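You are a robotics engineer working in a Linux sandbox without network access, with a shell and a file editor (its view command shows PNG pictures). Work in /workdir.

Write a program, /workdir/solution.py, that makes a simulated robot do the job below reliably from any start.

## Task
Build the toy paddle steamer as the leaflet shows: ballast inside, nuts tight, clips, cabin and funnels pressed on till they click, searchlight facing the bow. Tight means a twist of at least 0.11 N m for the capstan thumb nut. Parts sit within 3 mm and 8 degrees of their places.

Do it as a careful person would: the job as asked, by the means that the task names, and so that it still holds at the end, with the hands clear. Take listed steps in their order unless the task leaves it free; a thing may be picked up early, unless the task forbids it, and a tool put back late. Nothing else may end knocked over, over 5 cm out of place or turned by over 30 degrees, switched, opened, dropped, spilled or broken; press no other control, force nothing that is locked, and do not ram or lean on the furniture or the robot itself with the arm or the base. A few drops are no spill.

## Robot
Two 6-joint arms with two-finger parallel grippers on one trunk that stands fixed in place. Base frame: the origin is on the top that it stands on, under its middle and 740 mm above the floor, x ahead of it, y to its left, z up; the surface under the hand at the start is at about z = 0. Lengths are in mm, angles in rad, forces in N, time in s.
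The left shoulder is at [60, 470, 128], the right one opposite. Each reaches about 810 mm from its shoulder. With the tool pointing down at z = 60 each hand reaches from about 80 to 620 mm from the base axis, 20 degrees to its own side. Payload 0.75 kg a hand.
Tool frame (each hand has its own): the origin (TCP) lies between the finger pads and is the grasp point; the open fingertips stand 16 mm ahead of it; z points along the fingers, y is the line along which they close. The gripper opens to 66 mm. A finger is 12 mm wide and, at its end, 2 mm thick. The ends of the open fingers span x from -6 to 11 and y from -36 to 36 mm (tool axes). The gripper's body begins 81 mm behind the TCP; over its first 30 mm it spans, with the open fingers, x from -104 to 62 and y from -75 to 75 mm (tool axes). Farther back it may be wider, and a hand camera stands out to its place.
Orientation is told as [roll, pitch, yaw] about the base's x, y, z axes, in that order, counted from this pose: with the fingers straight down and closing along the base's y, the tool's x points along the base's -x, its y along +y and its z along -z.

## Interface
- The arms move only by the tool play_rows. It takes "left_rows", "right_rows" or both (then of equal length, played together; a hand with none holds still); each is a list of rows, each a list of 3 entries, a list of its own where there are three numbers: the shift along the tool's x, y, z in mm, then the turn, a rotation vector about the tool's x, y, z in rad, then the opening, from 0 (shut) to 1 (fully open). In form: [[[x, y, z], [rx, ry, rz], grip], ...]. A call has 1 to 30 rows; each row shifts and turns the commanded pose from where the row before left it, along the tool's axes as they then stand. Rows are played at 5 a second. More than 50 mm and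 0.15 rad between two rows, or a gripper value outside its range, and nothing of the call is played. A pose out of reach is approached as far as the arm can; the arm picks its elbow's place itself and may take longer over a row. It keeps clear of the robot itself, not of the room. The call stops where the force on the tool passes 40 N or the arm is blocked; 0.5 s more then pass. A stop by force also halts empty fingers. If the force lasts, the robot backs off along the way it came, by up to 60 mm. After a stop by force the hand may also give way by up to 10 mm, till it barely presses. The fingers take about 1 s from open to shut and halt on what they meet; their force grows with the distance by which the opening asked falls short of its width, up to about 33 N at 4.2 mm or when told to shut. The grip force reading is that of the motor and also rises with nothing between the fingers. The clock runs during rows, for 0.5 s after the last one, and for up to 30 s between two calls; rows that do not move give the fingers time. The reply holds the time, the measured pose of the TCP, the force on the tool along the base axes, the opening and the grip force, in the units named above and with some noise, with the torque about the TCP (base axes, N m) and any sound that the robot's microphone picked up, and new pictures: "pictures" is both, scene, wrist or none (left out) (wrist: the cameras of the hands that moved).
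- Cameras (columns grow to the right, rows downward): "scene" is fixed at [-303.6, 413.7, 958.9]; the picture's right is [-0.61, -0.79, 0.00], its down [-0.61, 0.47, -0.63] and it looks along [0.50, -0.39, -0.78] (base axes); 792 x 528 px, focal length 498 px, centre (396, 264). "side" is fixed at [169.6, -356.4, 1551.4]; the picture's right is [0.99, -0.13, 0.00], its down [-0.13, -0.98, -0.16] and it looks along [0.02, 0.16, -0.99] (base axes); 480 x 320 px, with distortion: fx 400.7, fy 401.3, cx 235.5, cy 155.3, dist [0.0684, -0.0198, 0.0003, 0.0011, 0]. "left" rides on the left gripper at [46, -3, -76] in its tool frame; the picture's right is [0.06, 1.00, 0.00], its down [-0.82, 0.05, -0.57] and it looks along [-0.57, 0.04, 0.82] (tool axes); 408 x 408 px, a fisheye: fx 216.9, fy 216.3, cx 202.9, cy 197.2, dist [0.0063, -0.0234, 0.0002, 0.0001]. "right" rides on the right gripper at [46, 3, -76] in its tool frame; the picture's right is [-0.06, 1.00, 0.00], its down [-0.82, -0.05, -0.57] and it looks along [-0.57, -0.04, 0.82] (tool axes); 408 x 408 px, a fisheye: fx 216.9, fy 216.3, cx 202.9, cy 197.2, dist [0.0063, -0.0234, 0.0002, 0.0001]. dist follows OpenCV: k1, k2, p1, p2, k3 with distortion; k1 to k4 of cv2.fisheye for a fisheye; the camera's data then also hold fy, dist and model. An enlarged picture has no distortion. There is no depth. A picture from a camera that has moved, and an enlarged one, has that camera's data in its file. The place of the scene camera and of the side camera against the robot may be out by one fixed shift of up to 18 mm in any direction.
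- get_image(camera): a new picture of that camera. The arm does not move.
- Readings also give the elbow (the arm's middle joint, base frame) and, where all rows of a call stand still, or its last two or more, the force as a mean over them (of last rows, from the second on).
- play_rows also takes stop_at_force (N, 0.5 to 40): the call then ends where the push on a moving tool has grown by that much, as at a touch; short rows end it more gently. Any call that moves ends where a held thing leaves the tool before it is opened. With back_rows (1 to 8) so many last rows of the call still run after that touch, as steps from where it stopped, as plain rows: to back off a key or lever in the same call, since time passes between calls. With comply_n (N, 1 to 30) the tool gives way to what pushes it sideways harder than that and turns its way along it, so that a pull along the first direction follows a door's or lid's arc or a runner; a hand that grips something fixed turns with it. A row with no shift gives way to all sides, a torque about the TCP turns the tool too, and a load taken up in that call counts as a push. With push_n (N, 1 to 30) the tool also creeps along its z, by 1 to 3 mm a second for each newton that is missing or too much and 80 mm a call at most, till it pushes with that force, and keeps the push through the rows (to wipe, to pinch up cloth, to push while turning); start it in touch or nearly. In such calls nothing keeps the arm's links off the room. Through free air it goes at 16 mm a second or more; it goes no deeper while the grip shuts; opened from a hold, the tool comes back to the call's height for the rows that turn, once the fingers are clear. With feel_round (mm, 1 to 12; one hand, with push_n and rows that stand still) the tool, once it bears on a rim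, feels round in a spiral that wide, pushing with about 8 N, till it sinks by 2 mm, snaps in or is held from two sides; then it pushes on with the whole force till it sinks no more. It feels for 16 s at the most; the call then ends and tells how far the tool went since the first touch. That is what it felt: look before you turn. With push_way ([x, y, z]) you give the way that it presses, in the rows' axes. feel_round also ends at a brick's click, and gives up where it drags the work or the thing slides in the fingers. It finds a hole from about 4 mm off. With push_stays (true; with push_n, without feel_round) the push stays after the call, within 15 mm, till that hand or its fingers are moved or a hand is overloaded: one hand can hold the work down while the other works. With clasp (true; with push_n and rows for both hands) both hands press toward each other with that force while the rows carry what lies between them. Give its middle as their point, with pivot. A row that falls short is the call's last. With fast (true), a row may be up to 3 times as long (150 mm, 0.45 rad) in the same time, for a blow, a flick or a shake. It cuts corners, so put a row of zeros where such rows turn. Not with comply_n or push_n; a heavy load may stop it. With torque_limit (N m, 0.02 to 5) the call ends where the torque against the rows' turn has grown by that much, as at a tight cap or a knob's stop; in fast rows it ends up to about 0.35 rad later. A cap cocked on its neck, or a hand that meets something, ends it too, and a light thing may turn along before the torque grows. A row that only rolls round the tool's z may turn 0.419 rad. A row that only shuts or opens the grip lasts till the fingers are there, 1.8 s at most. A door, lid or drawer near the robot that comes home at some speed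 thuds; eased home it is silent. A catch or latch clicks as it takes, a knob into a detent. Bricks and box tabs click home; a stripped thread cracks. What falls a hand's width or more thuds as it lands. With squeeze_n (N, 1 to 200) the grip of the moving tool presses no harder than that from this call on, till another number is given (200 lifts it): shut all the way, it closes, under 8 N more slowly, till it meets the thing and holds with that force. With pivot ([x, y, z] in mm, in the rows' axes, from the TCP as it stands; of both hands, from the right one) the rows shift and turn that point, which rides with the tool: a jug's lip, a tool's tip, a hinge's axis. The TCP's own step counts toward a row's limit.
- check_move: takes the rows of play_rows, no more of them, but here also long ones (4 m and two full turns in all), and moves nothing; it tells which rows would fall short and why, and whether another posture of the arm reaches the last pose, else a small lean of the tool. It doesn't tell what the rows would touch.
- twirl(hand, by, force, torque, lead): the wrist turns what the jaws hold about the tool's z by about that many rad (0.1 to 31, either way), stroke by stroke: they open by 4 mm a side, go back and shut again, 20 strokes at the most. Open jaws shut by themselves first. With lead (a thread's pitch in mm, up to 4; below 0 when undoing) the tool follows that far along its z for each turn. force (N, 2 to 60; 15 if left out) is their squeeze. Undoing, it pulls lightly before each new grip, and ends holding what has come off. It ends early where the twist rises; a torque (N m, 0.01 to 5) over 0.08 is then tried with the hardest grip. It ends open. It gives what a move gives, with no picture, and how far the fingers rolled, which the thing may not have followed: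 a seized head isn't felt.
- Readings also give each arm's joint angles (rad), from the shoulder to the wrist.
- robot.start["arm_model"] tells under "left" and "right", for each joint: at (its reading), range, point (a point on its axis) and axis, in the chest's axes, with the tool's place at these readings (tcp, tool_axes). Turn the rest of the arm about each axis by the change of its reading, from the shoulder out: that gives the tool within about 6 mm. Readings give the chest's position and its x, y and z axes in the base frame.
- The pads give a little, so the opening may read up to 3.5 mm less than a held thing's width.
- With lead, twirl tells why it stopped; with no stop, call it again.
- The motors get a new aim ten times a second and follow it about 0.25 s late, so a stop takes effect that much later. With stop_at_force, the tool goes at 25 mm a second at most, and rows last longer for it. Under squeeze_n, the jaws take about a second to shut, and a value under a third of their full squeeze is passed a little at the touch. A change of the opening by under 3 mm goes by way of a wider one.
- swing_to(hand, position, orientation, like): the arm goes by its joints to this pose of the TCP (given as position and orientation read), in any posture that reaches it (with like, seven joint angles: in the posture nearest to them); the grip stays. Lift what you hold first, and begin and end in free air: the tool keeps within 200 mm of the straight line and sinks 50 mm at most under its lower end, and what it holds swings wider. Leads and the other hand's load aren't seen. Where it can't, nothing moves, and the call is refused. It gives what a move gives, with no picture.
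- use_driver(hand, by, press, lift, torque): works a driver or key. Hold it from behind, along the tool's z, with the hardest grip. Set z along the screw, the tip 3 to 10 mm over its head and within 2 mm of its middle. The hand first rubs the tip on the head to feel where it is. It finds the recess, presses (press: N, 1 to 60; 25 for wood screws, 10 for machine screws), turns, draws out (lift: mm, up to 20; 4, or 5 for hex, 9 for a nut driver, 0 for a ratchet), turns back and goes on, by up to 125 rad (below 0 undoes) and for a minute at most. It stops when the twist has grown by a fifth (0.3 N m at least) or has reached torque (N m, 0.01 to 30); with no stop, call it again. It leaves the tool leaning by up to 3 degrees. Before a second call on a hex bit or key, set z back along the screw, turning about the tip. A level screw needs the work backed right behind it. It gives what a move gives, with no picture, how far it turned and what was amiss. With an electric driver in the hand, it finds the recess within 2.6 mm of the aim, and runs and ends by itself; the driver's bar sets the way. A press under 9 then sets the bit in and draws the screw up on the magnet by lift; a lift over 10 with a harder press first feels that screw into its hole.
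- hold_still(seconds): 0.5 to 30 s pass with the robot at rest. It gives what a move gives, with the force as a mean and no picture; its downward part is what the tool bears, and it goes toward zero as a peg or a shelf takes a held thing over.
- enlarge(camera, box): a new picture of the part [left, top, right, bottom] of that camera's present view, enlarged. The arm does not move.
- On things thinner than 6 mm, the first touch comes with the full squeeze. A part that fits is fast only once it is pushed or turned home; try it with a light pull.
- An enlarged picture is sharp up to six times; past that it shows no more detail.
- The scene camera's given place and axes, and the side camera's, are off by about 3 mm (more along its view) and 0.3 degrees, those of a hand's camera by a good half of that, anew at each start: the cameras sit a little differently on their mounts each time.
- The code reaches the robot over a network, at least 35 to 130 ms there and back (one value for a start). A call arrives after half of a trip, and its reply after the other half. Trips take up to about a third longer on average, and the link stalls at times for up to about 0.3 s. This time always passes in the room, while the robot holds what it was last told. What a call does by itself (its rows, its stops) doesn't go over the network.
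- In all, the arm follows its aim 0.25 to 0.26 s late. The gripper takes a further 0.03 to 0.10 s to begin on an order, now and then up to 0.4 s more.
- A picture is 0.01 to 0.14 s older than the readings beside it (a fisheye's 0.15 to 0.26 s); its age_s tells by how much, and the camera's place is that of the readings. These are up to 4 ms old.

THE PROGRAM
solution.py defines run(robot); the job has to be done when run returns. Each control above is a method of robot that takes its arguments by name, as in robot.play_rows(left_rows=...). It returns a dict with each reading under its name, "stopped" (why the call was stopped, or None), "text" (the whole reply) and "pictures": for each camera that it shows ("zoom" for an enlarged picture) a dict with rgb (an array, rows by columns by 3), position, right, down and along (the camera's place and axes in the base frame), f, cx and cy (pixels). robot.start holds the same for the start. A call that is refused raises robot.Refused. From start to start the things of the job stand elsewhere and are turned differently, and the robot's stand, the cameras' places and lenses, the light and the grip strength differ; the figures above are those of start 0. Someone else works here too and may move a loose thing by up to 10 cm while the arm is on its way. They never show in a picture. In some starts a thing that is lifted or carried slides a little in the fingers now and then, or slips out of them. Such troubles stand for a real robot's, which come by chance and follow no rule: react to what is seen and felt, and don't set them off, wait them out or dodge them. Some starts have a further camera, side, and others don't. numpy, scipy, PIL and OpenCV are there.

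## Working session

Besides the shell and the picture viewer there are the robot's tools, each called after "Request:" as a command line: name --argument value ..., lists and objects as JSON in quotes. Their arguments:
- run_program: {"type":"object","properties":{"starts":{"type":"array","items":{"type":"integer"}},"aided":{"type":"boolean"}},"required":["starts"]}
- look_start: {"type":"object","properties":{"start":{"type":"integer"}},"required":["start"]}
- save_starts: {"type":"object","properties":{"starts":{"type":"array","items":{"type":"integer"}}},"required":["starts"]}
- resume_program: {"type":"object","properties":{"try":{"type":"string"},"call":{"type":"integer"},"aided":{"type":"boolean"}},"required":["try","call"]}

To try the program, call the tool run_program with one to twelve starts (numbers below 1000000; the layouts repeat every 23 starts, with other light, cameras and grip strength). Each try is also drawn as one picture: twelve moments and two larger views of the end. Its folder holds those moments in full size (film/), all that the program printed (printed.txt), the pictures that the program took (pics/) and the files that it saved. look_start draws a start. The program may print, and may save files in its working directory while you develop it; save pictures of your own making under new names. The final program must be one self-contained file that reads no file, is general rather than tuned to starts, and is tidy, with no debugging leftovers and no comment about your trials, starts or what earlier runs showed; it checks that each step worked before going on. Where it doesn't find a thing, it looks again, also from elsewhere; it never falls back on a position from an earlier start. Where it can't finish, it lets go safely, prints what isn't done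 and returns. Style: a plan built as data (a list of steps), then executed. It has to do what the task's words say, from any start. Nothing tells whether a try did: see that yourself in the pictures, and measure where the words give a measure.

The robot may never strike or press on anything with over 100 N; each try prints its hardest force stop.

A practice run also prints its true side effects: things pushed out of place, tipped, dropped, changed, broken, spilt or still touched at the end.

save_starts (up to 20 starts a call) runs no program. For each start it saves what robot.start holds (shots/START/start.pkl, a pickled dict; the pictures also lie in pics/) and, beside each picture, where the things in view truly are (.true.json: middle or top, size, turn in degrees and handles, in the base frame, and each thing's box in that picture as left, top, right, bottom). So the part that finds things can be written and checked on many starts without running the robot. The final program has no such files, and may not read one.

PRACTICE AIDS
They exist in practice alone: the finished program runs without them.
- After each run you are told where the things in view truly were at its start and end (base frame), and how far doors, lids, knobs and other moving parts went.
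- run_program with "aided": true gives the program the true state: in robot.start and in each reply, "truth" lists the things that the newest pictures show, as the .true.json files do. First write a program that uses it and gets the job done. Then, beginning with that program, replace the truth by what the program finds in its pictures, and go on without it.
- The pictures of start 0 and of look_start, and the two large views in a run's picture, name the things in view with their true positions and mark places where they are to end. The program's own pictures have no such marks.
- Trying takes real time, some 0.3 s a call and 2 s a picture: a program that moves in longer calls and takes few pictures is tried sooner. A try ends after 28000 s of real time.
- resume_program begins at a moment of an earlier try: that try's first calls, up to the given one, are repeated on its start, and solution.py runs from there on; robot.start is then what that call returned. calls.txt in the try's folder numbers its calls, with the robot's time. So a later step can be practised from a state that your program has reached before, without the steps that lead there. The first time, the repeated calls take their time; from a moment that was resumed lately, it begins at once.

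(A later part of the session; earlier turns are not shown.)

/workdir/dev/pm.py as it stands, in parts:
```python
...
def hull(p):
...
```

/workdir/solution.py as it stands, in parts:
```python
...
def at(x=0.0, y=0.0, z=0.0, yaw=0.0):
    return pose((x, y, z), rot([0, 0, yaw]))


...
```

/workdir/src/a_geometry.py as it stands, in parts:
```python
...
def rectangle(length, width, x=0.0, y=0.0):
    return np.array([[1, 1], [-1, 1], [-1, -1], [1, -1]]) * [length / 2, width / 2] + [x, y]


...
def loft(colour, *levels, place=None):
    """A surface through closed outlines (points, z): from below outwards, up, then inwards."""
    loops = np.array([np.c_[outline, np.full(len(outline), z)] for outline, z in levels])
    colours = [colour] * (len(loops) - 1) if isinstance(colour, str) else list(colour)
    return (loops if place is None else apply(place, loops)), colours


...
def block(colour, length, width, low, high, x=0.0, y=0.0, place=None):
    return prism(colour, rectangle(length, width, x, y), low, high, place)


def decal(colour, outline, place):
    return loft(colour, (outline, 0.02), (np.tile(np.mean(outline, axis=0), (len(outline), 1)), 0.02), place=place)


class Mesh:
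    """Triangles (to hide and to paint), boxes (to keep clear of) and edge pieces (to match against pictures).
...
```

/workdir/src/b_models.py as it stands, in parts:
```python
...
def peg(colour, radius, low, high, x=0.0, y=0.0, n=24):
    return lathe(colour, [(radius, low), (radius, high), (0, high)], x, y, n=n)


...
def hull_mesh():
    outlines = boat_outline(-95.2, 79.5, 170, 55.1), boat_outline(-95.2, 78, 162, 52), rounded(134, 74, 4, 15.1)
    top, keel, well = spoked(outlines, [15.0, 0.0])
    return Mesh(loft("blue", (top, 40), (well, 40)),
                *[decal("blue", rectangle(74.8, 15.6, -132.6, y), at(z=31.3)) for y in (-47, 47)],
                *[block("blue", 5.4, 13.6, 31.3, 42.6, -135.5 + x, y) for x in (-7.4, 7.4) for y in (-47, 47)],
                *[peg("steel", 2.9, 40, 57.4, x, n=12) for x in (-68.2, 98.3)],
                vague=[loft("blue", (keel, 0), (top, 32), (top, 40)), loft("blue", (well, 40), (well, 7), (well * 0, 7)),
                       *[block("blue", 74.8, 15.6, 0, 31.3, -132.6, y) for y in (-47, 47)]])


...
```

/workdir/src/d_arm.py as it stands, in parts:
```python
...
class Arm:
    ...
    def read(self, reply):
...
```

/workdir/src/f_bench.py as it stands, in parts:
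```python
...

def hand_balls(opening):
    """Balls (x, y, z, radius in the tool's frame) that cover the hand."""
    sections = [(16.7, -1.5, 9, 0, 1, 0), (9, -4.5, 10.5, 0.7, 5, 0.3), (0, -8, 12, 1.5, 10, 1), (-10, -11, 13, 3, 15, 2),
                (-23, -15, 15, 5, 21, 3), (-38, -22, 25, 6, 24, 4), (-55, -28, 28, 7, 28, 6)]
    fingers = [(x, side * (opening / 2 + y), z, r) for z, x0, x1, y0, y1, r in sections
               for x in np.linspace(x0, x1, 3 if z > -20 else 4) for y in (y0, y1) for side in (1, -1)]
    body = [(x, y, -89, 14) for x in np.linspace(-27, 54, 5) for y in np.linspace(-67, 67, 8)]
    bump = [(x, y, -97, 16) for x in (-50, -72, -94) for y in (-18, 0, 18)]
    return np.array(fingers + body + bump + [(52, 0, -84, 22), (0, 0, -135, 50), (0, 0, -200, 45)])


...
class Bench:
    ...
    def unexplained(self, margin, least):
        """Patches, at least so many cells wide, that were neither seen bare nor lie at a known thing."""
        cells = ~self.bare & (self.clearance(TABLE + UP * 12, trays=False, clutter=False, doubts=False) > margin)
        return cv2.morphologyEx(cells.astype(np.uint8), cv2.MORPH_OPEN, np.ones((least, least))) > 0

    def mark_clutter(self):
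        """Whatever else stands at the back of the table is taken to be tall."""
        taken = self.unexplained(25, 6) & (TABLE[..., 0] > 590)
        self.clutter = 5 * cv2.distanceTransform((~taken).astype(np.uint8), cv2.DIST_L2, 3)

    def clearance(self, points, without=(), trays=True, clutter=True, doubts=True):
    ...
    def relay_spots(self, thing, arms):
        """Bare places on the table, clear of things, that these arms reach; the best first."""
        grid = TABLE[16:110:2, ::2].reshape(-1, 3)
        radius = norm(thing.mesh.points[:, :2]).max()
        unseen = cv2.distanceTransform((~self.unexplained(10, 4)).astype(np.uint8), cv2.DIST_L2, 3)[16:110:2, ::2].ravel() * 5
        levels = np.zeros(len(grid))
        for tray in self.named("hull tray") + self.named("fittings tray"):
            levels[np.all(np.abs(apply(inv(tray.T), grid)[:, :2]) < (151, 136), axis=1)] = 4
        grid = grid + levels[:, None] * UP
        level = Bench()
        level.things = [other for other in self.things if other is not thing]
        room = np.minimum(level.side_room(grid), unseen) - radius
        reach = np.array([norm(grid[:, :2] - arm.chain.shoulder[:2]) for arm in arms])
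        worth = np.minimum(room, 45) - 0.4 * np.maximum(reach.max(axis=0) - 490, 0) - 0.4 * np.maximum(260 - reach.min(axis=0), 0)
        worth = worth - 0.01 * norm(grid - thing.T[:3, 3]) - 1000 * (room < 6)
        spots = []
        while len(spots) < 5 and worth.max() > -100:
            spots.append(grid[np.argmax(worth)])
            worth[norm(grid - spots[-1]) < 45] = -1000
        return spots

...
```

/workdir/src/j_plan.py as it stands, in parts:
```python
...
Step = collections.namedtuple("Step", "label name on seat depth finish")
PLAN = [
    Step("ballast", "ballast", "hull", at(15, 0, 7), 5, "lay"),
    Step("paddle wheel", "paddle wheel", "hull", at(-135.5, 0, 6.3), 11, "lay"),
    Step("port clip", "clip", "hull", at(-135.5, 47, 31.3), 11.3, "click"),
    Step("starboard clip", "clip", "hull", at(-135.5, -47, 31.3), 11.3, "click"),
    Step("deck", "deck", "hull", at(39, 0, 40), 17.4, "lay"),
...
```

```bash
cd /workdir; cat src/h_job.py src/i_build.py
```

```text
# ---------------------------------------------------------------- the job

class Missing(Trouble):
    """A thing is not where it was last seen."""


def levelled(T, z=None):
    return at(T[0, 3], T[1, 3], T[2, 3] if z is None else z, yaw_of(T))


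def nearest_variant(name, T, like):
    """Pose T, turned to the one of its look-alike yaws that is nearest to another pose's."""
    order, turn = KINDS[name].order, yaw_of(inv(T) @ like)
    return T @ at(yaw=turn - wrap(turn, 2 * PI / order) if order else turn)


class Workplace:
    """The robot at its bench: moves the arms about and keeps track of the things."""

    def __init__(self, robot):
        self.robot, self.bench = robot, Bench()
        self.arms = [Arm(robot, side) for side in ("left", "right")]
        self.scene_shift, self.hull = np.zeros(3), None
        self.held, self.holder, self.in_hand = None, None, None

    # -- moving

    def parking(self, arm):
        return arm.chain.solve(pose(arm.chain.shoulder * [1, 1, 0] + [240, 30 * np.sign(arm.chain.shoulder[1]), 280], DOWNWARD))

    def park(self, arm):
        if np.abs(arm.q - self.parking(arm)).max() > 0.15:
            self.drive(arm, self.parking(arm))

    def drive(self, arm, q):
        load = None
        if self.holder is arm:
            load = np.c_[apply(self.in_hand, self.held.mesh.spots[:50]), np.full(50, 2.0)]
        stopped = arm.follow(self.bench.route(arm, q, load), rest=2)
        self.check_hold()
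        if stopped:
            raise Trouble(f"the {arm.side} arm was stopped: {stopped}")

    def travel(self, arm, q):
        for other in self.arms:
            if other is not arm:
                self.park(other)
        self.drive(arm, q)

    def check_hold(self):
        if self.held and self.holder.width < KINDS[self.held.name].width - 6.5:
            raise Lost(f"the {self.held.name} slipped out of the fingers")

    # -- seeing

    def scene_view(self):
        """The table as the fixed camera sees it, pieced together from enlargements."""
        for arm in self.arms:
            self.park(arm)
        whole = View(self.robot.get_image(camera="scene")["pictures"]["scene"])
        pixels = whole.project(TABLE[4:-12:4, 8:-8:4].reshape(-1, 3) + 20 * UP)
        rgb, (width, height) = cv2.resize(whole.rgb, None, fx=4, fy=4, interpolation=cv2.INTER_CUBIC), whole.size
        for i, j in np.unique(pixels[whole.shows(pixels)] // (whole.size // 4), axis=0).astype(int):
            box = np.array([i, j, i + 1, j + 1]) * np.tile(whole.size // 4, 2)
            zoom = self.robot.enlarge(camera="scene", box=box.tolist())["pictures"]["zoom"]
            rgb[j * height:(j + 1) * height, i * width:(i + 1) * width] = zoom["rgb"]
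        view = View({**zoom, "rgb": rgb, "cx": zoom["cx"] + i * width, "cy": zoom["cy"] + j * height})
        view.T[:3, 3] += self.scene_shift
        view.balance()
        return view

    def survey(self):
        """Find the hull, calibrate the arms on it, then find the parts."""
        scene = self.scene_view()
        for name, middle in (("hull", (300, 0)), ("leaflet", (600, 0))):
            self.bench.things += hunt(scene, name, [], region=(np.array(middle), 220))[:1]
        if not self.bench.named("hull"):
            raise Trouble("the hull is not in sight")
        self.hull = self.bench.named("hull")[0]
        seen = Fit([scene.crop(self.hull.middle, 210).shrunk(1.5)], alone(self.hull.mesh), self.hull.T,
                   firmness(20, 12, 0.3, 3), reach=(8, 5, 3, 2, 1.5)).T
        self.hull.T, self.hull.place = levelled(seen, 0), at()
        self.calibrate()
        self.scene_shift = self.hull.T[:3, 3] - seen[:3, 3]
        scene.T[:3, 3] += self.scene_shift
        self.bench.things = [self.hull]
        for name, middle in (("leaflet", (600, 0)), ("hull tray", (330, 330)), ("fittings tray", (330, -370))):
            self.bench.things += hunt(scene, name, self.bench.things, region=(np.array(middle), 200))[:1]
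        for thing in self.bench.things:
            thing.T, thing.score = levelled(thing.T, 0), 1.0
        self.bench.search(scene)
        self.bench.mark_bare(scene)
        log("scene", view=scene.shrunk(2), things=self.bench.things)  # dev
        self.sweep(self.bench.unexplained(12, 4))
        self.bench.mark_clutter()

    def calibrate(self):
        calibration = Calibration(self.arms, self.hull)
        for arm in self.arms:
            towards = unit((arm.chain.shoulder - self.hull.T[:3, 3]) * [1, 1, 0])
            options = np.concatenate([self.bench.viewpoints(arm, self.hull.T[:3, 3] + 40 * UP + shift * towards, 230)[0]
                                      for shift in (10, 60)])
            chosen = [options[np.argmin(norm(options - arm.q))]]
            while len(chosen) < 8:
                apart = norm((options[:, None] - np.array(chosen)) * [1, 1, 1, 1, 1, 0.45]).min(axis=1)
                chosen.append(options[np.argmax(apart)])
            woods = []
            for q in sorted(chosen[:5], key=lambda q: q[5]) + chosen[5:]:
                self.travel(arm, q)
                view = arm.look()
                if calibration.add(arm, view):
                    woods.append(view.balance())
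                log("calibrate", view=view, side=arm.side, T=self.hull.T, offsets=arm.offsets / DEG, good=len(woods))  # dev
                if len(woods) == 5:
                    break
            if len(woods) < 2:
                raise Trouble(f"the {arm.side} hand's camera does not make out the hull")
            arm.wood = np.median(woods, axis=0)
            if arm is self.arms[-1]:
                self.park(arm)

    def inspect(self, point, radius=115, names=None, fresh=False):
        """Look down on a place with a hand's camera and search it for parts."""
        options = []
        for arm in self.arms:
            for distance in (290, 240):
                for q, lean in zip(*self.bench.viewpoints(arm, point, distance)):
                    options.append((3 * lean + 0.15 * norm(q - arm.q) + (distance < 290) + 0.001 * norm(point - arm.chain.shoulder)
                                    + fresh * np.random.rand(), arm.side, tuple(q), arm))
        if not options:
            return
        *_, q, arm = min(options)
        self.travel(arm, np.array(q))
        view = arm.look(point[None], radius)
        self.bench.search(view, view.fingers, (point, 1.4 * radius), names)
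        self.bench.mark_bare(view, view.fingers)
        log("inspect", view=view, side=arm.side, point=point, things=self.bench.things)  # dev

    def sweep(self, cells, until_found=False):
        """Inspect these cells of the table and the parts that are in doubt."""
        reach = np.min([norm(TABLE[..., :2] - arm.chain.shoulder[:2]) for arm in self.arms], axis=0)
        cells = cells & (reach < 700) & (TABLE[..., 0] < 690) & (np.abs(TABLE[..., 1]) < 670)
        for leaflet in self.bench.named("leaflet"):
            local = apply(inv(leaflet.T), TABLE)
            cells &= (local[..., 0] < -5) | (np.abs(local[..., 1]) > 220)
        for x, y, radius, _ in POSTS:
            cells &= norm(TABLE[..., :2] - (x, y)) > radius + 10
        done = np.zeros_like(cells)
        for _ in range(40):
            todo = cells & (until_found | ~self.bench.bare)
            todo = cv2.morphologyEx(todo.astype(np.uint8), cv2.MORPH_OPEN, np.ones((4, 4))) > 0
            for thing in self.bench.loose():
                todo |= (norm(TABLE[..., :2] - thing.middle[:2]) < 40) & (thing.score < SURE)
            todo = (todo & ~done).astype(np.float32)
            if not todo.any() or (until_found and not self.bench.wanted()):
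                break
            worth = cv2.GaussianBlur(todo, (0, 0), 12) ** 0.3 - np.min(
                [norm(TABLE - arm.tool[:3, 3]) + 400 * (np.abs(arm.q - self.parking(arm)).max() < 0.15) for arm in self.arms], axis=0) / 2000
            point = TABLE.reshape(-1, 3)[np.argmax(np.where(cv2.GaussianBlur(todo, (0, 0), 8) > 0.002, worth, -9))]
            point = TABLE[(todo > 0) & (norm(TABLE - point) < max(110, norm(TABLE[todo > 0] - point).min() + 20))].mean(axis=0)
            self.inspect(point)
            done |= norm(TABLE - point) < 112

    def refine(self, views, name, T, screens):
        """A loose part's pose from close pictures: it stands level unless they show that it is tilted."""
        fits = [Fit(views, alone(MESHES[name]), T, belief, prior, screens, reach=(4, 2.5, 1.5, 0.8, 0.5)) for belief, prior in (
            (firmness(10, 2, 0.4, 10), levelled(T)), (firmness(10, 4, 8, 10), T))]
        tilted = tilt_of(fits[1].T) > 3 * DEG and fits[1].support > fits[0].support + 0.05
        fit = fits[int(tilted)]
        paint, _ = paint_match(views[-1], MESHES[name], fit.T, screens)
        return Thing(name, fit.T, min(fit.support, fit.all_round, 1.0) * (0.4 + 0.6 * paint))

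    def locate(self, arm, thing, margin=25):
        """Measure a loose part's pose with a hand's camera."""
        view = arm.look(apply(thing.T, thing.mesh.points), margin)
        others = [other for other in self.bench.things if other is not thing and other.score >= SURE]
        screens = view.fingers + self.bench.screens([thing])
        guesses = [thing] + hunt(view, thing.name, others, view.fingers, (thing.middle, margin + 10))[:2]
        best = max((self.refine([view], thing.name, guess.T, screens) for guess in guesses), key=lambda found: found.score)
        log("locate", view=view, name=thing.name, T=best.T, score=best.score, moved=gap(thing.T, nearest_variant(thing.name, best.T, thing.T)))  # dev
        if best.score < 0.5:
            raise Missing(f"the {thing.name} is not where it was")
        thing.T, thing.score = nearest_variant(thing.name, best.T, thing.T), max(best.score, SURE)
        return view

    def held_body(self):
        return [(self.held.mesh, self.holder.tool @ self.in_hand)] if self.held else []

    def see_held(self, view):
        """Measure how the part sits in the fingers; it may have slid."""
        arm, mesh = self.holder, self.held.mesh
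        T = arm.tool @ self.in_hand
        pads = arm.tool @ at(3, 0, FINGER_LENGTH - KINDS[self.held.name].deep)
        fits = [Fit([view], alone(mesh), T, firmness_in(pads, T[:3, 3], spreads), screens=view.fingers, reach=reach)
                for spreads, reach in (((0.7, 0.4, 0.5, 0.7, 1.0, 1.5), (1.5, 1, 0.6, 0.4)),
                                       ((5, 0.5, 5, 1.5, 12, 5), (7, 5, 3, 2, 1, 0.6, 0.4)))]
        fit = fits[int(fits[1].support > fits[0].support + 0.08)]
        log("held", view=view, name=self.held.name, T=fit.T, support=[f.support for f in fits], seen=fit.seen, tool=arm.tool, moved=gap(self.in_hand, inv(arm.tool) @ fit.T))  # dev
        if fit.support > 0.4:
            self.in_hand = inv(arm.tool) @ fit.T
        return fit.support

    def move_boat(self, T):
        for thing in self.bench.things:
            if thing.place is not None:
                thing.T = T @ thing.place

    def see_boat(self, arm):
        """Measure the boat's pose with a hand's camera."""
        view = arm.look()
        base = [thing for thing in self.bench.things if thing.place is not None and thing.name in ("hull", "deck", "cabin")]
        fit = Fit([view], [(thing.mesh, thing.place) for thing in base], self.hull.T, firmness(8, 2, 0.35, 2), levelled(self.hull.T, 0),
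                  view.fingers + self.held_body() + self.bench.screens(base), reach=(5, 3, 2, 1.2, 0.8), count=600)
        log("boat", view=view, T=fit.T, support=fit.support, seen=fit.seen, moved=gap(self.hull.T, fit.T), things=self.bench.things)  # dev
        if fit.support < 0.45:
            raise Missing("the boat is not where it was")
        self.move_boat(fit.T)
        return view


class Builder(Workplace):
    """Takes parts, carries them over and fits them."""

    def __init__(self, robot):
        super().__init__(robot)
        self.fitted = {}

    def seat_of(self, step):
        return self.fitted[step.on].T @ step.seat

    # -- choosing grips

    @staticmethod
    def pick_rise(name):
        return max(MESHES[name].points[:, 2].max() - KINDS[name].height + 40, 90 if name == "deck" else 55)

    def pairings(self, name, take, give):
        """The cheapest way to combine costs by lean and yaw of taking a part and of giving it: cost, lean, yaw."""
        kind = KINDS[name]
        period = 2 * PI / kind.order if kind.order and name != "crown" else 1e-4
        alike = np.abs(wrap(kind.yaws[:, None] - kind.yaws, period)) < 0.01
        total = take + np.where(alike, give[:, None], np.inf).min(axis=2)
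        lean, yaw = np.unravel_index(np.argmin(total), total.shape)
        return total[lean, yaw], LEANS[lean], kind.yaws[yaw]

    def plan(self, step, things):
        """Which of these parts to take, with which arm and grip, and where to set it down if it has to change hands."""
        bench, name, rise = self.bench, step.name, self.pick_rise(step.name)
        give = {arm: bench.grasp_costs(arm, name, lifted(self.seat_of(step), 2), step.depth + 25, things) for arm in self.arms}
        if step.finish == "screw":
            for costs in give.values():
                costs[1:] = np.inf
        take = {(thing, arm): bench.grasp_costs(arm, name, thing.T, rise, [thing]) for thing in things for arm in self.arms}
        ways = [(*self.pairings(name, costs, give[arm]), thing, arm, None) for (thing, arm), costs in take.items()]
        best = min(ways, key=lambda way: way[0])
        detour = 8.0 + 6 * (name in ("mast", "funnel", "deck"))
        last = min(self.arms, key=lambda arm: give[arm].min())
        (thing, first), costs = min(take.items(), key=lambda item: item[1].min())
        if best[0] > costs.min() + give[last].min() + detour:
            for spot in bench.relay_spots(thing, (first, last)):
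                for yaw in np.arange(0, 360 / KINDS[name].order, 30) * DEG if KINDS[name].order in (1, 2, 4) else [0.0]:
                    T = at(*spot, yaw)
                    there = {arm: bench.grasp_costs(arm, name, T, rise, [thing]) for arm in {first, last}}
                    cost, lean, turn = self.pairings(name, costs, there[first])
                    ways.append((cost + self.pairings(name, there[last], give[last])[0] + detour, lean, turn, thing, first, T))
                best = min(ways, key=lambda way: way[0])
                if best[0] < costs.min() + give[last].min() + detour + 3:
                    break
        cost, lean, yaw, thing, arm, relay = best
        log("plan", name=name, cost=cost, lean=lean / DEG, yaw=yaw / DEG, side=arm.side, at=thing.T[:3, 3], relay=None if relay is None else relay[:3, 3])  # dev
        if cost > 150:
            raise Trouble(f"no grip on the {name} has room")
        return thing, arm, grasp_pose(name, yaw, lean), relay

    def best_seat(self, seat, rise):
        """Of the look-alike poses on a seat, the turn at which the held part is best let down."""
        turns = variants(self.held.name)
        tools = lifted(seat, 2) @ turns @ inv(self.in_hand)
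        costs = self.bench.costs(self.holder, tools, roomy_opening(self.held.name), rise)
        if costs.min() > 150:
            raise Trouble(f"the {self.held.name} cannot be brought there as it is held")
        return turns[np.argmin(costs)]

    # -- taking and setting down

    def take(self, step):
        """Pick up a part for this step. Returns where it has to be set down, if it has to."""
        things = [thing for thing in self.bench.loose() if thing.name == step.name]
        if not things:
            raise Missing(f"no {step.name} has been found")
        for _ in range(4):
            thing, arm, grasp, relay = self.plan(step, things)
            planned, arm.opening = thing.T, 1.0
            self.travel(arm, arm.chain.solve(lifted(planned @ grasp, self.pick_rise(step.name))))
            self.sought = thing
            view = self.locate(arm, thing)
            change = gap(planned, thing.T)
            if norm(change[:3]) < 8 and norm(change[3:]) < 5 * DEG:
                break
            things = [thing]
        arm.opening = roomy_opening(step.name) / FULL_OPENING
        arm.settle(lifted(thing.T @ grasp, self.pick_rise(step.name) - 25), within=2.5, speed=120, tries=2)
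        arm.settle(lifted(thing.T @ grasp, 6), within=2.0, speed=80, tries=2)
        close = arm.look(apply(thing.T, thing.mesh.points))
        found = self.refine([close], step.name, thing.T, close.fingers + self.bench.screens([thing]))
        log("close", view=close, name=step.name, T=found.T, score=found.score, moved=gap(thing.T, found.T), tool=arm.tool)  # dev
        if found.score < 0.4:
            arm.line(lifted(arm.tool, self.pick_rise(step.name)))
            raise Missing(f"the {step.name} is not between the fingers")
        thing.T = found.T
        arm.settle(thing.T @ grasp, within=1.0)
        before = arm.tool  # dev
        arm.grip(0)
        in_hand = inv(arm.tool) @ thing.T
        log("grip", name=step.name, width=arm.width, miss=gap(thing.T @ grasp, before), shift=gap(before, arm.tool), text=arm.reply["text"][:0])  # dev
        if abs(arm.width - KINDS[step.name].width + 1) > 4.5:
            self.let_go(arm, self.pick_rise(step.name))
            raise Trouble(f"the fingers did not close on the {step.name} as they should")
        in_hand[1, 3] -= apply(in_hand, [KINDS[step.name].x, 0, KINDS[step.name].height])[1]
        self.held, self.holder, self.in_hand = thing, arm, in_hand
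        self.bench.things.remove(thing)
        arm.line(lifted(arm.tool, 40), speed=80)
        self.check_hold()
        return relay

    def let_go(self, arm, rise, opening=FULL_OPENING):
        arm.ease()
        arm.grip(opening)
        self.held = self.holder = None
        arm.line(lifted(arm.tool, rise), speed=80)

    def set_down(self, spot):
        arm, thing = self.holder, self.held
        spot = spot @ self.best_seat(spot, 40)
        self.travel(arm, arm.chain.solve(lifted(spot, 40) @ inv(self.in_hand)))
        self.see_held(arm.look(apply(arm.tool @ self.in_hand, thing.mesh.points)))
        arm.settle(lifted(spot, 7) @ inv(self.in_hand), within=2.0)
        self.check_hold()
        foot = (arm.tool @ self.in_hand)[:3, 3]
        arm.dip(foot, foot[2] - spot[2, 3] + 5)
        log("down", name=thing.name, z=(arm.tool @ self.in_hand)[2, 3] - spot[2, 3])  # dev
        thing.T = levelled(arm.tool @ self.in_hand, spot[2, 3])
        self.bench.things.append(thing)
        self.let_go(arm, self.pick_rise(thing.name), min(roomy_opening(thing.name) + 6, FULL_OPENING))

    # -- fitting

    def see_mouth(self, step, turn):
        """Measure the held part and the one it goes on in one picture. Returns its pose where they will meet."""
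        arm, parent = self.holder, self.fitted[step.on]
        mouth = step.seat @ turn @ at(z=step.depth)
        points = np.r_[apply(arm.tool @ self.in_hand, self.held.mesh.points), apply(parent.T @ step.seat, self.held.mesh.points)]
        view = arm.look(points, 8)
        self.see_held(view)
        fit = Fit([view], alone(parent.mesh), parent.T, firmness(1.0, 0.5, 2.5 if parent.name == "mast" else 0.3, 0.7),
                  screens=view.fingers + self.held_body() + self.bench.screens([parent]), reach=(2.5, 1.5, 1, 0.6, 0.4))
        log("mouth", view=view, name=parent.name, T=fit.T, support=fit.support, seen=fit.seen, moved=gap(parent.T, fit.T), held=self.held_body()[0][1], hname=self.held.name)  # dev
        T = fit.T if fit.support > 0.4 else parent.T
        return (levelled(T @ mouth) if parent.name == "mast" else T @ mouth)

    def trim(self, mouth):
        """Correct the arm until the part, let down by the shoulder, would meet the mouth squarely."""
        arm = self.holder
        arm.relax()
        for _ in range(7):
            part = arm.tool @ self.in_hand
            miss = gap(part, mouth)
            miss[:3] -= arm.way_down(part[:3, 3])[0] * -miss[2]
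            if norm(miss[:2]) < 0.35 and abs(miss[5]) * self.held.mesh.radius < 0.4:
                break
            arm.nudge(0.7 * miss * [1, 1, 0, 0, 0, 1], part[:3, 3])
        log("trim", tries=_, miss=miss * [1, 1, 1, 57.3, 57.3, 57.3], above=part[2, 3] - mouth[2, 3])  # dev

    def enter(self, step, turn):
        """Start the held part on its peg or in its hole, trying round about if it lands on the rim."""
        arm, bite = self.holder, min(step.depth, 7)
        mouth = self.see_mouth(step, turn)
        for x, y in SEARCH:
            arm.settle(lifted(mouth, 5) @ inv(self.in_hand), within=1.8)
            self.check_hold()
            mouth = self.see_mouth(step, turn)
            aside = levelled(arm.tool @ pose(axes=DOWNWARD))[:3, :3] @ [x, y, 0]
            self.trim(pose(mouth[:3, 3] + aside, mouth[:3, :3]))
            foot = (arm.tool @ self.in_hand)[:3, 3]
            arm.dip(foot, foot[2] - mouth[2, 3] + bite + 4)
            miss = gap(mouth, arm.tool @ self.in_hand)
            log("dip", name=step.name, aside=(x, y), miss=np.r_[miss[:3] @ levelled(arm.tool @ pose(axes=DOWNWARD))[:3, :3], miss[3:] / DEG], view=arm.look(apply(mouth, self.held.mesh.points), 10))  # dev
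            if -miss[2] > bite / 2 or step.finish == "screw":
                return mouth
        arm.line(lifted(arm.tool, 25))
        raise Trouble(f"the {step.name} does not go on")

    def push_home(self, step, mouth):
        arm = self.holder
        left = (arm.tool @ self.in_hand)[2, 3] - mouth[2, 3] + step.depth
        if left > 4 and step.finish != "screw":
            arm.line(lifted(arm.tool, -left), speed=40, free=False)
        arm.heard = ""
        for newtons in (6, 12, 18, 25) if step.finish == "click" else (3,):
            arm.press(apply(arm.tool @ self.in_hand, [0, 0, KINDS[step.name].height]), newtons)
            left = (arm.tool @ self.in_hand)[2, 3] - mouth[2, 3] + step.depth
            log("press", newtons=newtons, left=left, force=arm.force, click="click" in arm.heard, stopped=arm.reply["stopped"])  # dev
            if "click" in arm.heard:
                break

    def screw_down(self):
        arm = self.holder
        for _ in range(6):
            arm.read(self.robot.twirl(hand=arm.side, by=31, force=15, torque=0.16, lead=1.0))
            log("twirl", text=arm.reply["text"], z=arm.tool[2, 3], view=arm.look())  # dev
            if arm.reply["stopped"]:
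                break
        arm.opening = arm.width / FULL_OPENING
        arm.forget_aim()

    def fit(self, step):
        """Fit the held part, let go of it and see that it sits."""
        arm, thing = self.holder, self.held
        turn = self.best_seat(self.seat_of(step), step.depth + 25)
        self.travel(arm, arm.chain.solve(lifted(self.seat_of(step) @ turn, step.depth + 25) @ inv(self.in_hand)))
        self.see_boat(arm)
        mouth = self.enter(step, turn)
        self.push_home(step, mouth)
        if step.finish == "screw":
            self.screw_down()
        thing.place = self.fitted[step.on].place @ step.seat @ turn
        thing.T = self.hull.T @ thing.place
        self.bench.things.append(thing)
        self.fitted[step.label] = thing
        self.let_go(arm, self.pick_rise(step.name) - 15, roomy_opening(step.name))
        self.check_seat(arm, step)

    def check_seat(self, arm, step):
        thing = self.fitted[step.label]
        arm.grip(FULL_OPENING)
        self.see_boat(arm)
        view = arm.look(apply(thing.T, thing.mesh.points), 12)
        fit = Fit([view], alone(thing.mesh), thing.T, firmness(2, 3, 3, 5), screens=view.fingers + self.bench.screens([thing]),
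                  reach=(4, 2.5, 1.5, 1, 0.6))
        miss = gap(at(), inv(thing.T) @ fit.T)
        log("seat", view=view, name=step.name, T=fit.T, support=fit.support, seen=fit.seen, miss=miss * [1, 1, 1, 57.3, 57.3, 57.3])  # dev

    def do(self, step):
        for _ in range(4):
            relay = self.take(step)
            if relay is None:
                return self.fit(step)
            self.set_down(relay)
        raise Trouble(f"the {step.name} cannot be brought to its place")
```

```bash
cd /workdir; for f in dev/build.py dev/lib.py dev/logs.py dev/run11.py dev/p1.py dev/sv.py dev/bundle.py; do echo "## $f"; cat $f; done
```

```text
## dev/build.py
import sys,glob,re
# usage: build.py final | build.py [extra dev files...]
final=sys.argv[1:]==['final']
s=''.join(open(f).read() for f in sorted(glob.glob('/workdir/src/*.py')))
if final: s=''.join(l for l in s.splitlines(True) if not l.rstrip().endswith('# dev'))
else: s+=''.join('\n\n'+open(f).read() for f in sys.argv[1:])
compile(s,'solution.py','exec');open('/workdir/solution.py','w').write(s);print(len(s.splitlines()),'lines')
## dev/lib.py
import sys,pickle,json,glob,os
sys.path.insert(0,'/workdir/dev')
for _f in sorted(glob.glob('/workdir/src/*.py')): exec(compile(open(_f).read(),_f,'exec'))
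from mont import montage
np.set_printoptions(precision=2,suppress=True,linewidth=170)
def loadpic(path):
    d=json.load(open(path.replace('.png','.json')));d['rgb']=cv2.imread(path)[...,::-1].copy();return View(d)
def draw(view,bodies,screens=(),k=1,im=None,col=(0,255,0),count=900):
    if im is None: im=cv2.resize(np.ascontiguousarray(view.rgb),None,fx=k,fy=k,interpolation=cv2.INTER_CUBIC)
    o=Outline(view,bodies,screens,count)
    for u,v in (o.pixels+.5)*k-.5:
        u=int(round(u));v=int(round(v))
        if 0<=v<im.shape[0] and 0<=u<im.shape[1]: im[v,u]=col
    return im
def ortho(view,T,x0,x1,y0,y1,z,res=.25,grid=10):
    X,Y=np.meshgrid(np.arange(x0,x1,res),np.arange(y1,y0,-res))
    uv=view.project(apply(T,np.stack([X,Y,np.full_like(X,z)],-1))).astype(np.float32)
    im=cv2.remap(np.ascontiguousarray(view.rgb),uv[...,0],uv[...,1],cv2.INTER_CUBIC)
    if grid:
        for x in range(int(np.ceil(x0/grid))*grid,int(x1),grid):
            for y in range(int(np.ceil((y0+1)/grid))*grid,int(y1),grid):
                cv2.circle(im,(int((x-x0)/res),int((y1-y)/res)),1 if (x%50 or y%50) else 3,(255,255,255),-1)
    return im
## dev/logs.py
import pickle,time,traceback,os,sys
np.set_printoptions(precision=2,suppress=True,linewidth=200)
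STATE=dict(calls=0,t=0.0)
class Counted:
    def __init__(s,robot): s._r=robot
    def __getattr__(s,k):
        v=getattr(s._r,k)
        if not callable(v) or k=='Refused': return v
        def call(**kw):
            STATE['calls']+=1;r=v(**kw);STATE['t']=r.get('time_s',STATE['t'])
            if r.get('stopped'): print('   STOPPED',k,r['stopped'])
            extra=[l for l in r.get('text','').splitlines() if k in('play_rows',) and not l.startswith(('left_','right_','time_s','chest'))]
            if extra: print('   TEXT',' / '.join(extra)[:300])
            return r
        return call
def log(tag,**kw):
    line=' '.join(f'{k}={(np.array(v).round(2).tolist() if isinstance(v,(np.ndarray,list,float,tuple)) else v)}'.replace(', ',',') for k,v in kw.items() if k not in('view','things','T','tool','held'))
    if 'things' in kw: kw['things']=[(t.name,t.T,t.score) for t in kw['things']]
    if 'view' in kw:
        v=kw['view'];kw['view']={k:x for k,x in v.__dict__.items() if k not in('rgb','cache','fingers')}
        kw['view']['fingerT']=[T for _,T in getattr(v,'fingers',[])]
        kw['view']['jpg']=cv2.imencode('.jpg',v.rgb[...,::-1],[cv2.IMWRITE_JPEG_QUALITY,96,cv2.IMWRITE_JPEG_SAMPLING_FACTOR,cv2.IMWRITE_JPEG_SAMPLING_FACTOR_444])[1]
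    STATE['n']=STATE.get('n',-1)+1
    print(f"#{STATE['n']} t{STATE['t']:.0f} c{STATE['calls']} {tag} {line}")
    with open('log.pkl','ab') as f: pickle.dump((tag,kw),f)
def save_state(job,k):
    d=dict(arms=[{x:v for x,v in a.__dict__.items() if x in('mount','told_mount','offsets','opening','wood','aim','edges','heading','told','width','force')} for a in job.arms],
      things=[(t.name,t.T,t.score,t.place,[l for l,x in job.fitted.items() if x is t]) for t in job.bench.things],bare=job.bench.bare,clutter=job.bench.clutter,shift=job.scene_shift,calls=STATE['calls'],step=k)
    pickle.dump(d,open(f'state{k}.pkl','wb'));print(f'== step {k} {PLAN[k].label if k<len(PLAN) else ""} call {STATE["calls"]} t {STATE["t"]:.0f} cpu {time.process_time():.0f}')
def load_state(robot,folder,k):
    import types
    d=pickle.load(open(f'{folder}/state{k}.pkl','rb'));job=Builder(types.SimpleNamespace(start=pickle.load(open(f'{folder}/start.pkl','rb'))));job.robot=robot
    for a,x in zip(job.arms,d['arms']): a.__dict__.update(x);a.robot=robot
    for n,T,s,p,l in d['things']:
        t=Thing(n,T,s);t.place=p;job.bench.things.append(t)
        for x in l: job.fitted[x]=t
    job.bench.bare,job.bench.clutter,job.scene_shift=d['bare'],d['clutter'],d['shift'];job.hull=job.fitted['hull'];STATE['calls']=d['calls']
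    return job
## dev/run11.py
def run(robot):
    pickle.dump(dict(robot.start),open('start.pkl','wb'));job=Builder(Counted(robot))
    job.survey();job.fitted['hull']=job.hull
    print([(t.name,t.T[:2,3].round().tolist(),round(t.score,2)) for t in job.bench.things],job.bench.wanted())
    for k,step in enumerate(PLAN[:5]):
        save_state(job,k);job.do(step)
    save_state(job,k+1)
## dev/p1.py
# offline planner check on saved layouts, using the mosaic detections
exec(open('/workdir/dev/sv.py').read())
import types,time
def log(tag,**kw):
    if tag=='plan': OUT.append(f"{kw['name'][:5]}:{kw['side'][0]}{kw['cost']:.0f}"+(f"/{kw['lean']:.0f}" if kw['lean'] else '')+('>' if kw['relay'] is not None else ''))
for k in map(int,sys.argv[1:]):
    OUT=[];S=pickle.load(open(f'shots/{k}/start.pkl','rb'));job=Builder(types.SimpleNamespace(start=S));B=job.bench;seen={}
    for f in glob.glob(f'shots/{k}/pics/*.true.json'):
        for x in json.load(open(f))['things']: seen[(x['name'],tuple(x['centre']))]=x
    B.things=[Thing(*true_pose(x)) for x in seen.values()];job.hull=B.named('hull')[0];job.hull.place=at();job.fitted['hull']=job.hull
    sc=View(S['pictures']['scene']);sc.balance()
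    for name,m in (("leaflet",(600,0)),("hull tray",(330,330)),("fittings tray",(330,-370))): B.things+=hunt(sc,name,B.things,region=(np.array(m),200))[:1]
    for t in B.things: t.score=1
    tr=B.named('fittings tray')[0];B.things+=[Thing('funnel',tr.T@at(35,y,4)) for y in(96,32)];B.bare[:]=True
    rng=np.random.default_rng(k)
    for name in PARTS:
        while len(B.named(name))<KINDS[name].count:
            p=np.array([rng.uniform(50,560),rng.uniform(-600,600),0])
            if B.side_room(p[None])[0]>MESHES[name].radius+15 and (name!='cabin' or p[1]<0): B.things.append(Thing(name,at(p[0],p[1],floor_level(p,B.things),rng.uniform(-3,3))))
    t0=time.time()
    for step in PLAN:
        for _ in range(3):
            try: thing,arm,g,relay=job.plan(step,[t for t in B.loose() if t.name==step.name])
            except Trouble as e: OUT.append('FAIL');thing=[t for t in B.loose() if t.name==step.name][0];break
            if relay is None: break
            thing.T=relay
        thing.place=job.fitted[step.on].place@step.seat;thing.T=job.hull.T@thing.place;job.fitted[step.label]=thing
    print(k,job.hull.T[:2,3],round(yaw_of(job.hull.T)/DEG),f'{time.time()-t0:.0f}s',' '.join(OUT))
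## dev/sv.py
exec(open('/workdir/dev/lib.py').read())
def mosaic(k,run='007'):
    L=pickle.load(open(f'/workdir/runs/{run}_start{k}/log.pkl','rb'));p=L['start']['pictures']['scene']
    big=cv2.resize(p['rgb'],None,fx=4,fy=4,interpolation=cv2.INTER_CUBIC);truth={}
    for i,j,z,t in L['tiles']:
        big[j*528:j*528+528,i*792:i*792+792]=z['rgb']
        for x in t or []: truth[(x['name'],tuple(x['centre']))]=x
    for x in L['start']['truth']: truth[(x['name'],tuple(x['centre']))]=x
    i,j,z,t=L['tiles'][0]
    return View({**z,'rgb':big,'cx':z['cx']+i*792,'cy':z['cy']+j*528}),list(truth.values()),L
NAMES={'toy boat hull':'hull','ballast weight':'ballast','boat deck':'deck','wheelhouse roof':'roof','funnel crown':'crown','lookout basket':'basket','bearing clip':'clip','capstan thumb nut':'nut'}
def true_pose(x):
    n=NAMES.get(x['name'],x['name']);T=at(x['centre'][0],x['centre'][1],x['foot_top_z'][0],x['yaw']*DEG)
    return n,(T@at(11.5) if n=='pennant' else T)
## dev/bundle.py
def bundle(make,p,groups,sig=2.,iters=(2,1.5,1,1,.7,.7,.6),count=500,show=True):
    """make(**p)->Mesh or tuple of meshes; groups: dict(T,belief,prior?,items=[(view,local,screens,meshindex)])"""
    names=list(p);p=dict(p);p0=np.array([p[k] for k in names],float);K=len(names);N=K+6*len(groups)
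    tup=lambda m:m if isinstance(m,tuple) else (m,)
    for g in groups: g.setdefault('prior',g['T'].copy())
    for width in iters:
        M=tup(make(**p));Ms=[tup(make(**{**p,k:p[k]+1e-3})) for k in names];parts=[]
        for gi,g in enumerate(groups):
            for v,local,screens,mi in g['items']:
                m=M[mi];T=g['T']@local;o=Outline(v,[(m,T)],screens,count)
                if len(o.points)<8: continue
                Jp=motion_rows(v,o,g['T'][:3,3]);src=m.source[o.piece];t=(m.begin[o.piece]+m.share[o.piece]*o.part)[:,None]
                pt=lambda q:q.ends[0][src]*(1-t)+q.ends[1][src]*t
                Jm=np.stack([np.sum(((pt(q[mi])-pt(m))/1e-3)@T[:3,:3].T*Jp[:,:3],1) if k!='rho' else np.sum(o.dent*Jp[:,:3],1) for k,q in zip(names,Ms)],1)
                sc=v.scale(o.points[np.argmin(norm(o.points-v.T[:3,3]))]);px=int(np.clip(np.ceil(width*sc),3,30))
                parts.append((np.c_[Jm,Jp],np.r_[np.arange(K),K+6*gi+np.arange(6)],*o.contrasts(v,px),px,np.hypot(.35,.15*sc),min(o.spacing/12,1),gi))
        B=np.zeros((N,N));B[:K,:K]=np.eye(K)/np.array(sig)**2;away=np.zeros(N);away[:K]=p0-[p[k] for k in names]
        for gi,g in enumerate(groups): s=slice(K+6*gi,K+6*gi+6);B[s,s]=g['belief'];away[s]=gap(g['T'],g['prior'])
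        step=np.zeros(N)
        for share in (.5,.4,.3,.25,.2):
            H=B.copy();gr=B@away
            for J,idx,off,st,px,noise,worth,gi in parts:
                aim,w=pull(off,st,J@step[idx],max(share*px,2*noise));groups[gi]['support']=w.mean()/.8;w=w*worth/noise**2
                H[np.ix_(idx,idx)]+=J.T@(J*w[:,None]);gr[idx]+=J.T@(w*aim)
            step=np.linalg.solve(H,gr)
        for k,d in zip(names,step): p[k]+=d
        for gi,g in enumerate(groups): g['T']=nudged(g['T'],step[K+6*gi:K+6*gi+6])
    sd=np.sqrt(np.diag(np.linalg.inv(H)))
    if show: print(' '.join(f'{k}={p[k]:.2f}({s:.2f})' for k,s in zip(names,sd)),'| support',np.percentile([g.get('support',0) for g in groups],[10,50,90]),len(groups))
    return p
```

View /workdir/start0/pics/000_scene.png

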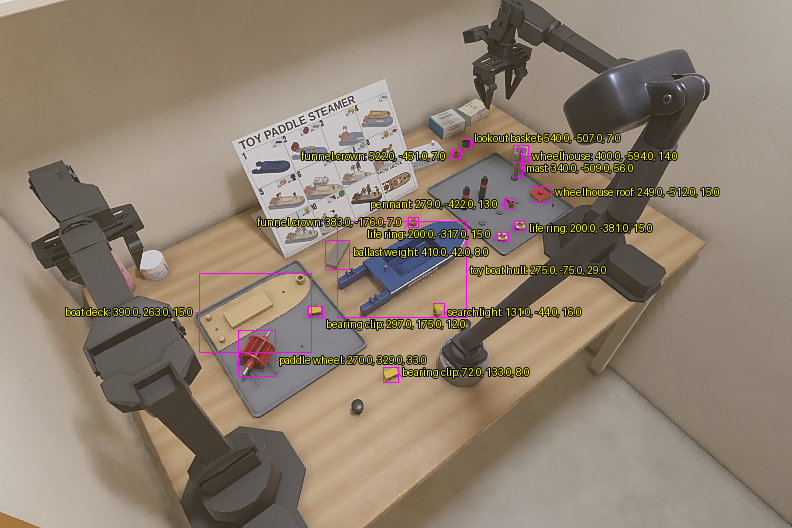

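```bash
cd /workdir; python3 - <<'E'
import re
p='src/b_models.py';s=open(p).read()
s=s.replace('''    return Mesh(loft("blue", (top, 40), (well, 40)),
                *[decal("blue", rectangle(74.8, 15.6, -132.6, y), at(z=31.3)) for y in (-47, 47)],
                *[block("blue", 5.4, 13.6, 31.3, 42.6, -135.5 + x, y) for x in (-7.4, 7.4) for y in (-47, 47)],
                *[peg("steel", 2.9, 40, 57.4, x, n=12) for x in (-68.2, 98.3)],
                vague=[loft("blue", (keel, 0), (top, 32), (top, 40)), loft("blue", (well, 40), (well, 7), (well * 0, 7)),
                       *[block("blue", 74.8, 15.6, 0, 31.3, -132.6, y) for y in (-47, 47)]])
''','''    hull = Mesh(loft("blue", (top, 40), (well, 40)),
                *[decal("blue", rectangle(74.8, 15.6, -132.6, y), at(z=31.3)) for y in (-47, 47)],
                *[block("blue", 5.4, 13.6, 31.3, 42.6, -135.5 + x, y) for x in (-7.4, 7.4) for y in (-47, 47)],
                *[peg("steel", 2.9, 40, 57.4, x, n=12) for x in (-68.2, 98.3)],
                vague=[*[block("blue", 74.8, 15.6, 0, 31.3, -132.6, y) for y in (-47, 47)],
                       loft("blue", (keel, 0), (top, 32), (top, 40)), loft("blue", (well, 40), (well, 7), (well * 0, 7))])
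    walls = [(-95, -52, -55, 55), (-52, 82, 37, 55), (-52, 82, -55, -37), (82, 125, -55, 55), (125, 150, -47, 47), (150, 170, -34, 34)]
    hull.boxes = np.r_[hull.boxes[:-2], [[(x0, y0, 0), (x1, y1, 40)] for x0, x1, y0, y1 in walls], [[(-52, -37, 0), (82, 37, 7)]]]
    return hull
''')
open(p,'w').write(s)
p='src/f_bench.py';s=open(p).read()
s=s.replace('''def hand_balls(opening):''','''def distance_to(cells):
    """How far each cell of the table is from the nearest of these, in mm."""
    return 5 * np.minimum(cv2.distanceTransform((~cells).astype(np.uint8), cv2.DIST_L2, 3), 200)


def hand_balls(opening):''')
s=s.replace('''        taken = self.unexplained(25, 6) & (TABLE[..., 0] > 590)
        self.clutter = 5 * cv2.distanceTransform((~taken).astype(np.uint8), cv2.DIST_L2, 3)
''','''        self.clutter = distance_to(self.unexplained(25, 6) & (TABLE[..., 0] > 590))
''')
s=s.replace('''cv2.distanceTransform((~self.unexplained(10, 4)).astype(np.uint8), cv2.DIST_L2, 3)[16:110:2, ::2].ravel() * 5''','''distance_to(self.unexplained(10, 4))[16:110:2, ::2].ravel()''')
open(p,'w').write(s)
p='src/j_plan.py';s=open(p).read()
s=s.replace('''    Step("ballast", "ballast", "hull", at(15, 0, 7), 5, "lay"),
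    Step("paddle wheel", "paddle wheel", "hull", at(-135.5, 0, 6.3), 11, "lay"),
''','''    Step("paddle wheel", "paddle wheel", "hull", at(-135.5, 0, 6.3), 11, "lay"),
    Step("ballast", "ballast", "hull", at(15, 0, 7), 5, "lay"),
''')
open(p,'w').write(s)
E
python3 dev/p1.py 0 1 2 3 4 5 6; python3 dev/build.py dev/logs.py dev/run11.py
```

```text
0 [275. -75.] -90 4s paddl:l0 balla:l2/-10 clip:l0 clip:l17/10 deck:l3/20 life :r0 life :r0 nut:l0 nut:l8> nut:r0 cabin:r0 funne:r0 funne:r0 wheel:r0 crown:r0 crown:r0 roof:r1/-10 mast:r0 searc:r0 baske:r0 penna:r0
1 [318.  21.] -89 5s paddl:l0 balla:l1 clip:l0 clip:l1/-10 deck:l0 life :r3/20 life :r1/10 nut:r8> nut:l0 nut:r0 cabin:r0 funne:r0 funne:r0 wheel:r1/-10 crown:r0 crown:l1/-10 roof:r27/-40> roof:l0 mast:r0 searc:r2/-20 baske:r0 penna:r0
2 [342.  37.] -85 4s paddl:l0 balla:l1 clip:l0 clip:l0 deck:l0 life :r5/30 life :r3/20 nut:r8> nut:l0 nut:r0 cabin:r1/-10 funne:r1/-10 funne:r0 wheel:r2/-20 crown:r1/-10 crown:r29/30 roof:r3/20 mast:r0 searc:r3/20 baske:r0 penna:r0
3 [340.  12.] -90 4s paddl:l0 balla:l1 clip:l0 clip:l0 deck:l1 life :r3/20 life :r1/10 nut:l0 nut:l9/-10> nut:r0 cabin:r0 funne:r0 funne:r0 wheel:r1/-10 crown:r0 crown:r0 roof:r2/-20 mast:r0 searc:r1/10 baske:r0 penna:r22/40
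4 [269. -32.] -89 4s paddl:l0 balla:l1 clip:l0 clip:r3/20 deck:l1/-10 life :r0 life :r0 nut:l0 nut:l8> nut:r0 cabin:r0 funne:r0 funne:r0 wheel:r0 crown:r2/20 crown:r18 roof:r0 mast:r0 searc:r0 baske:r0 penna:r0
5 [325. -25.] -90 3s paddl:l0 balla:l2 clip:l0 clip:l0 deck:l1/-10 life :r1/10 life :r0 nut:l0 nut:r0 cabin:r0 funne:r0 funne:r0 wheel:r0 crown:r0 crown:r1/-10 roof:r1/-10 mast:r0 searc:r1 baske:r2/20 penna:r0
6 [325.  25.] -90 4s paddl:l0 balla:l1 clip:l0 clip:l2/20 deck:l0 life :r3/20 life :r2/10 nut:r8> nut:l0 nut:r0 cabin:l0 funne:r0 funne:r0 wheel:r1/-10 crown:r1/-10 crown:r1/-10 roof:r19/10 mast:r0 searc:r1/10 baske:r0 penna:r6
1936 lines
```

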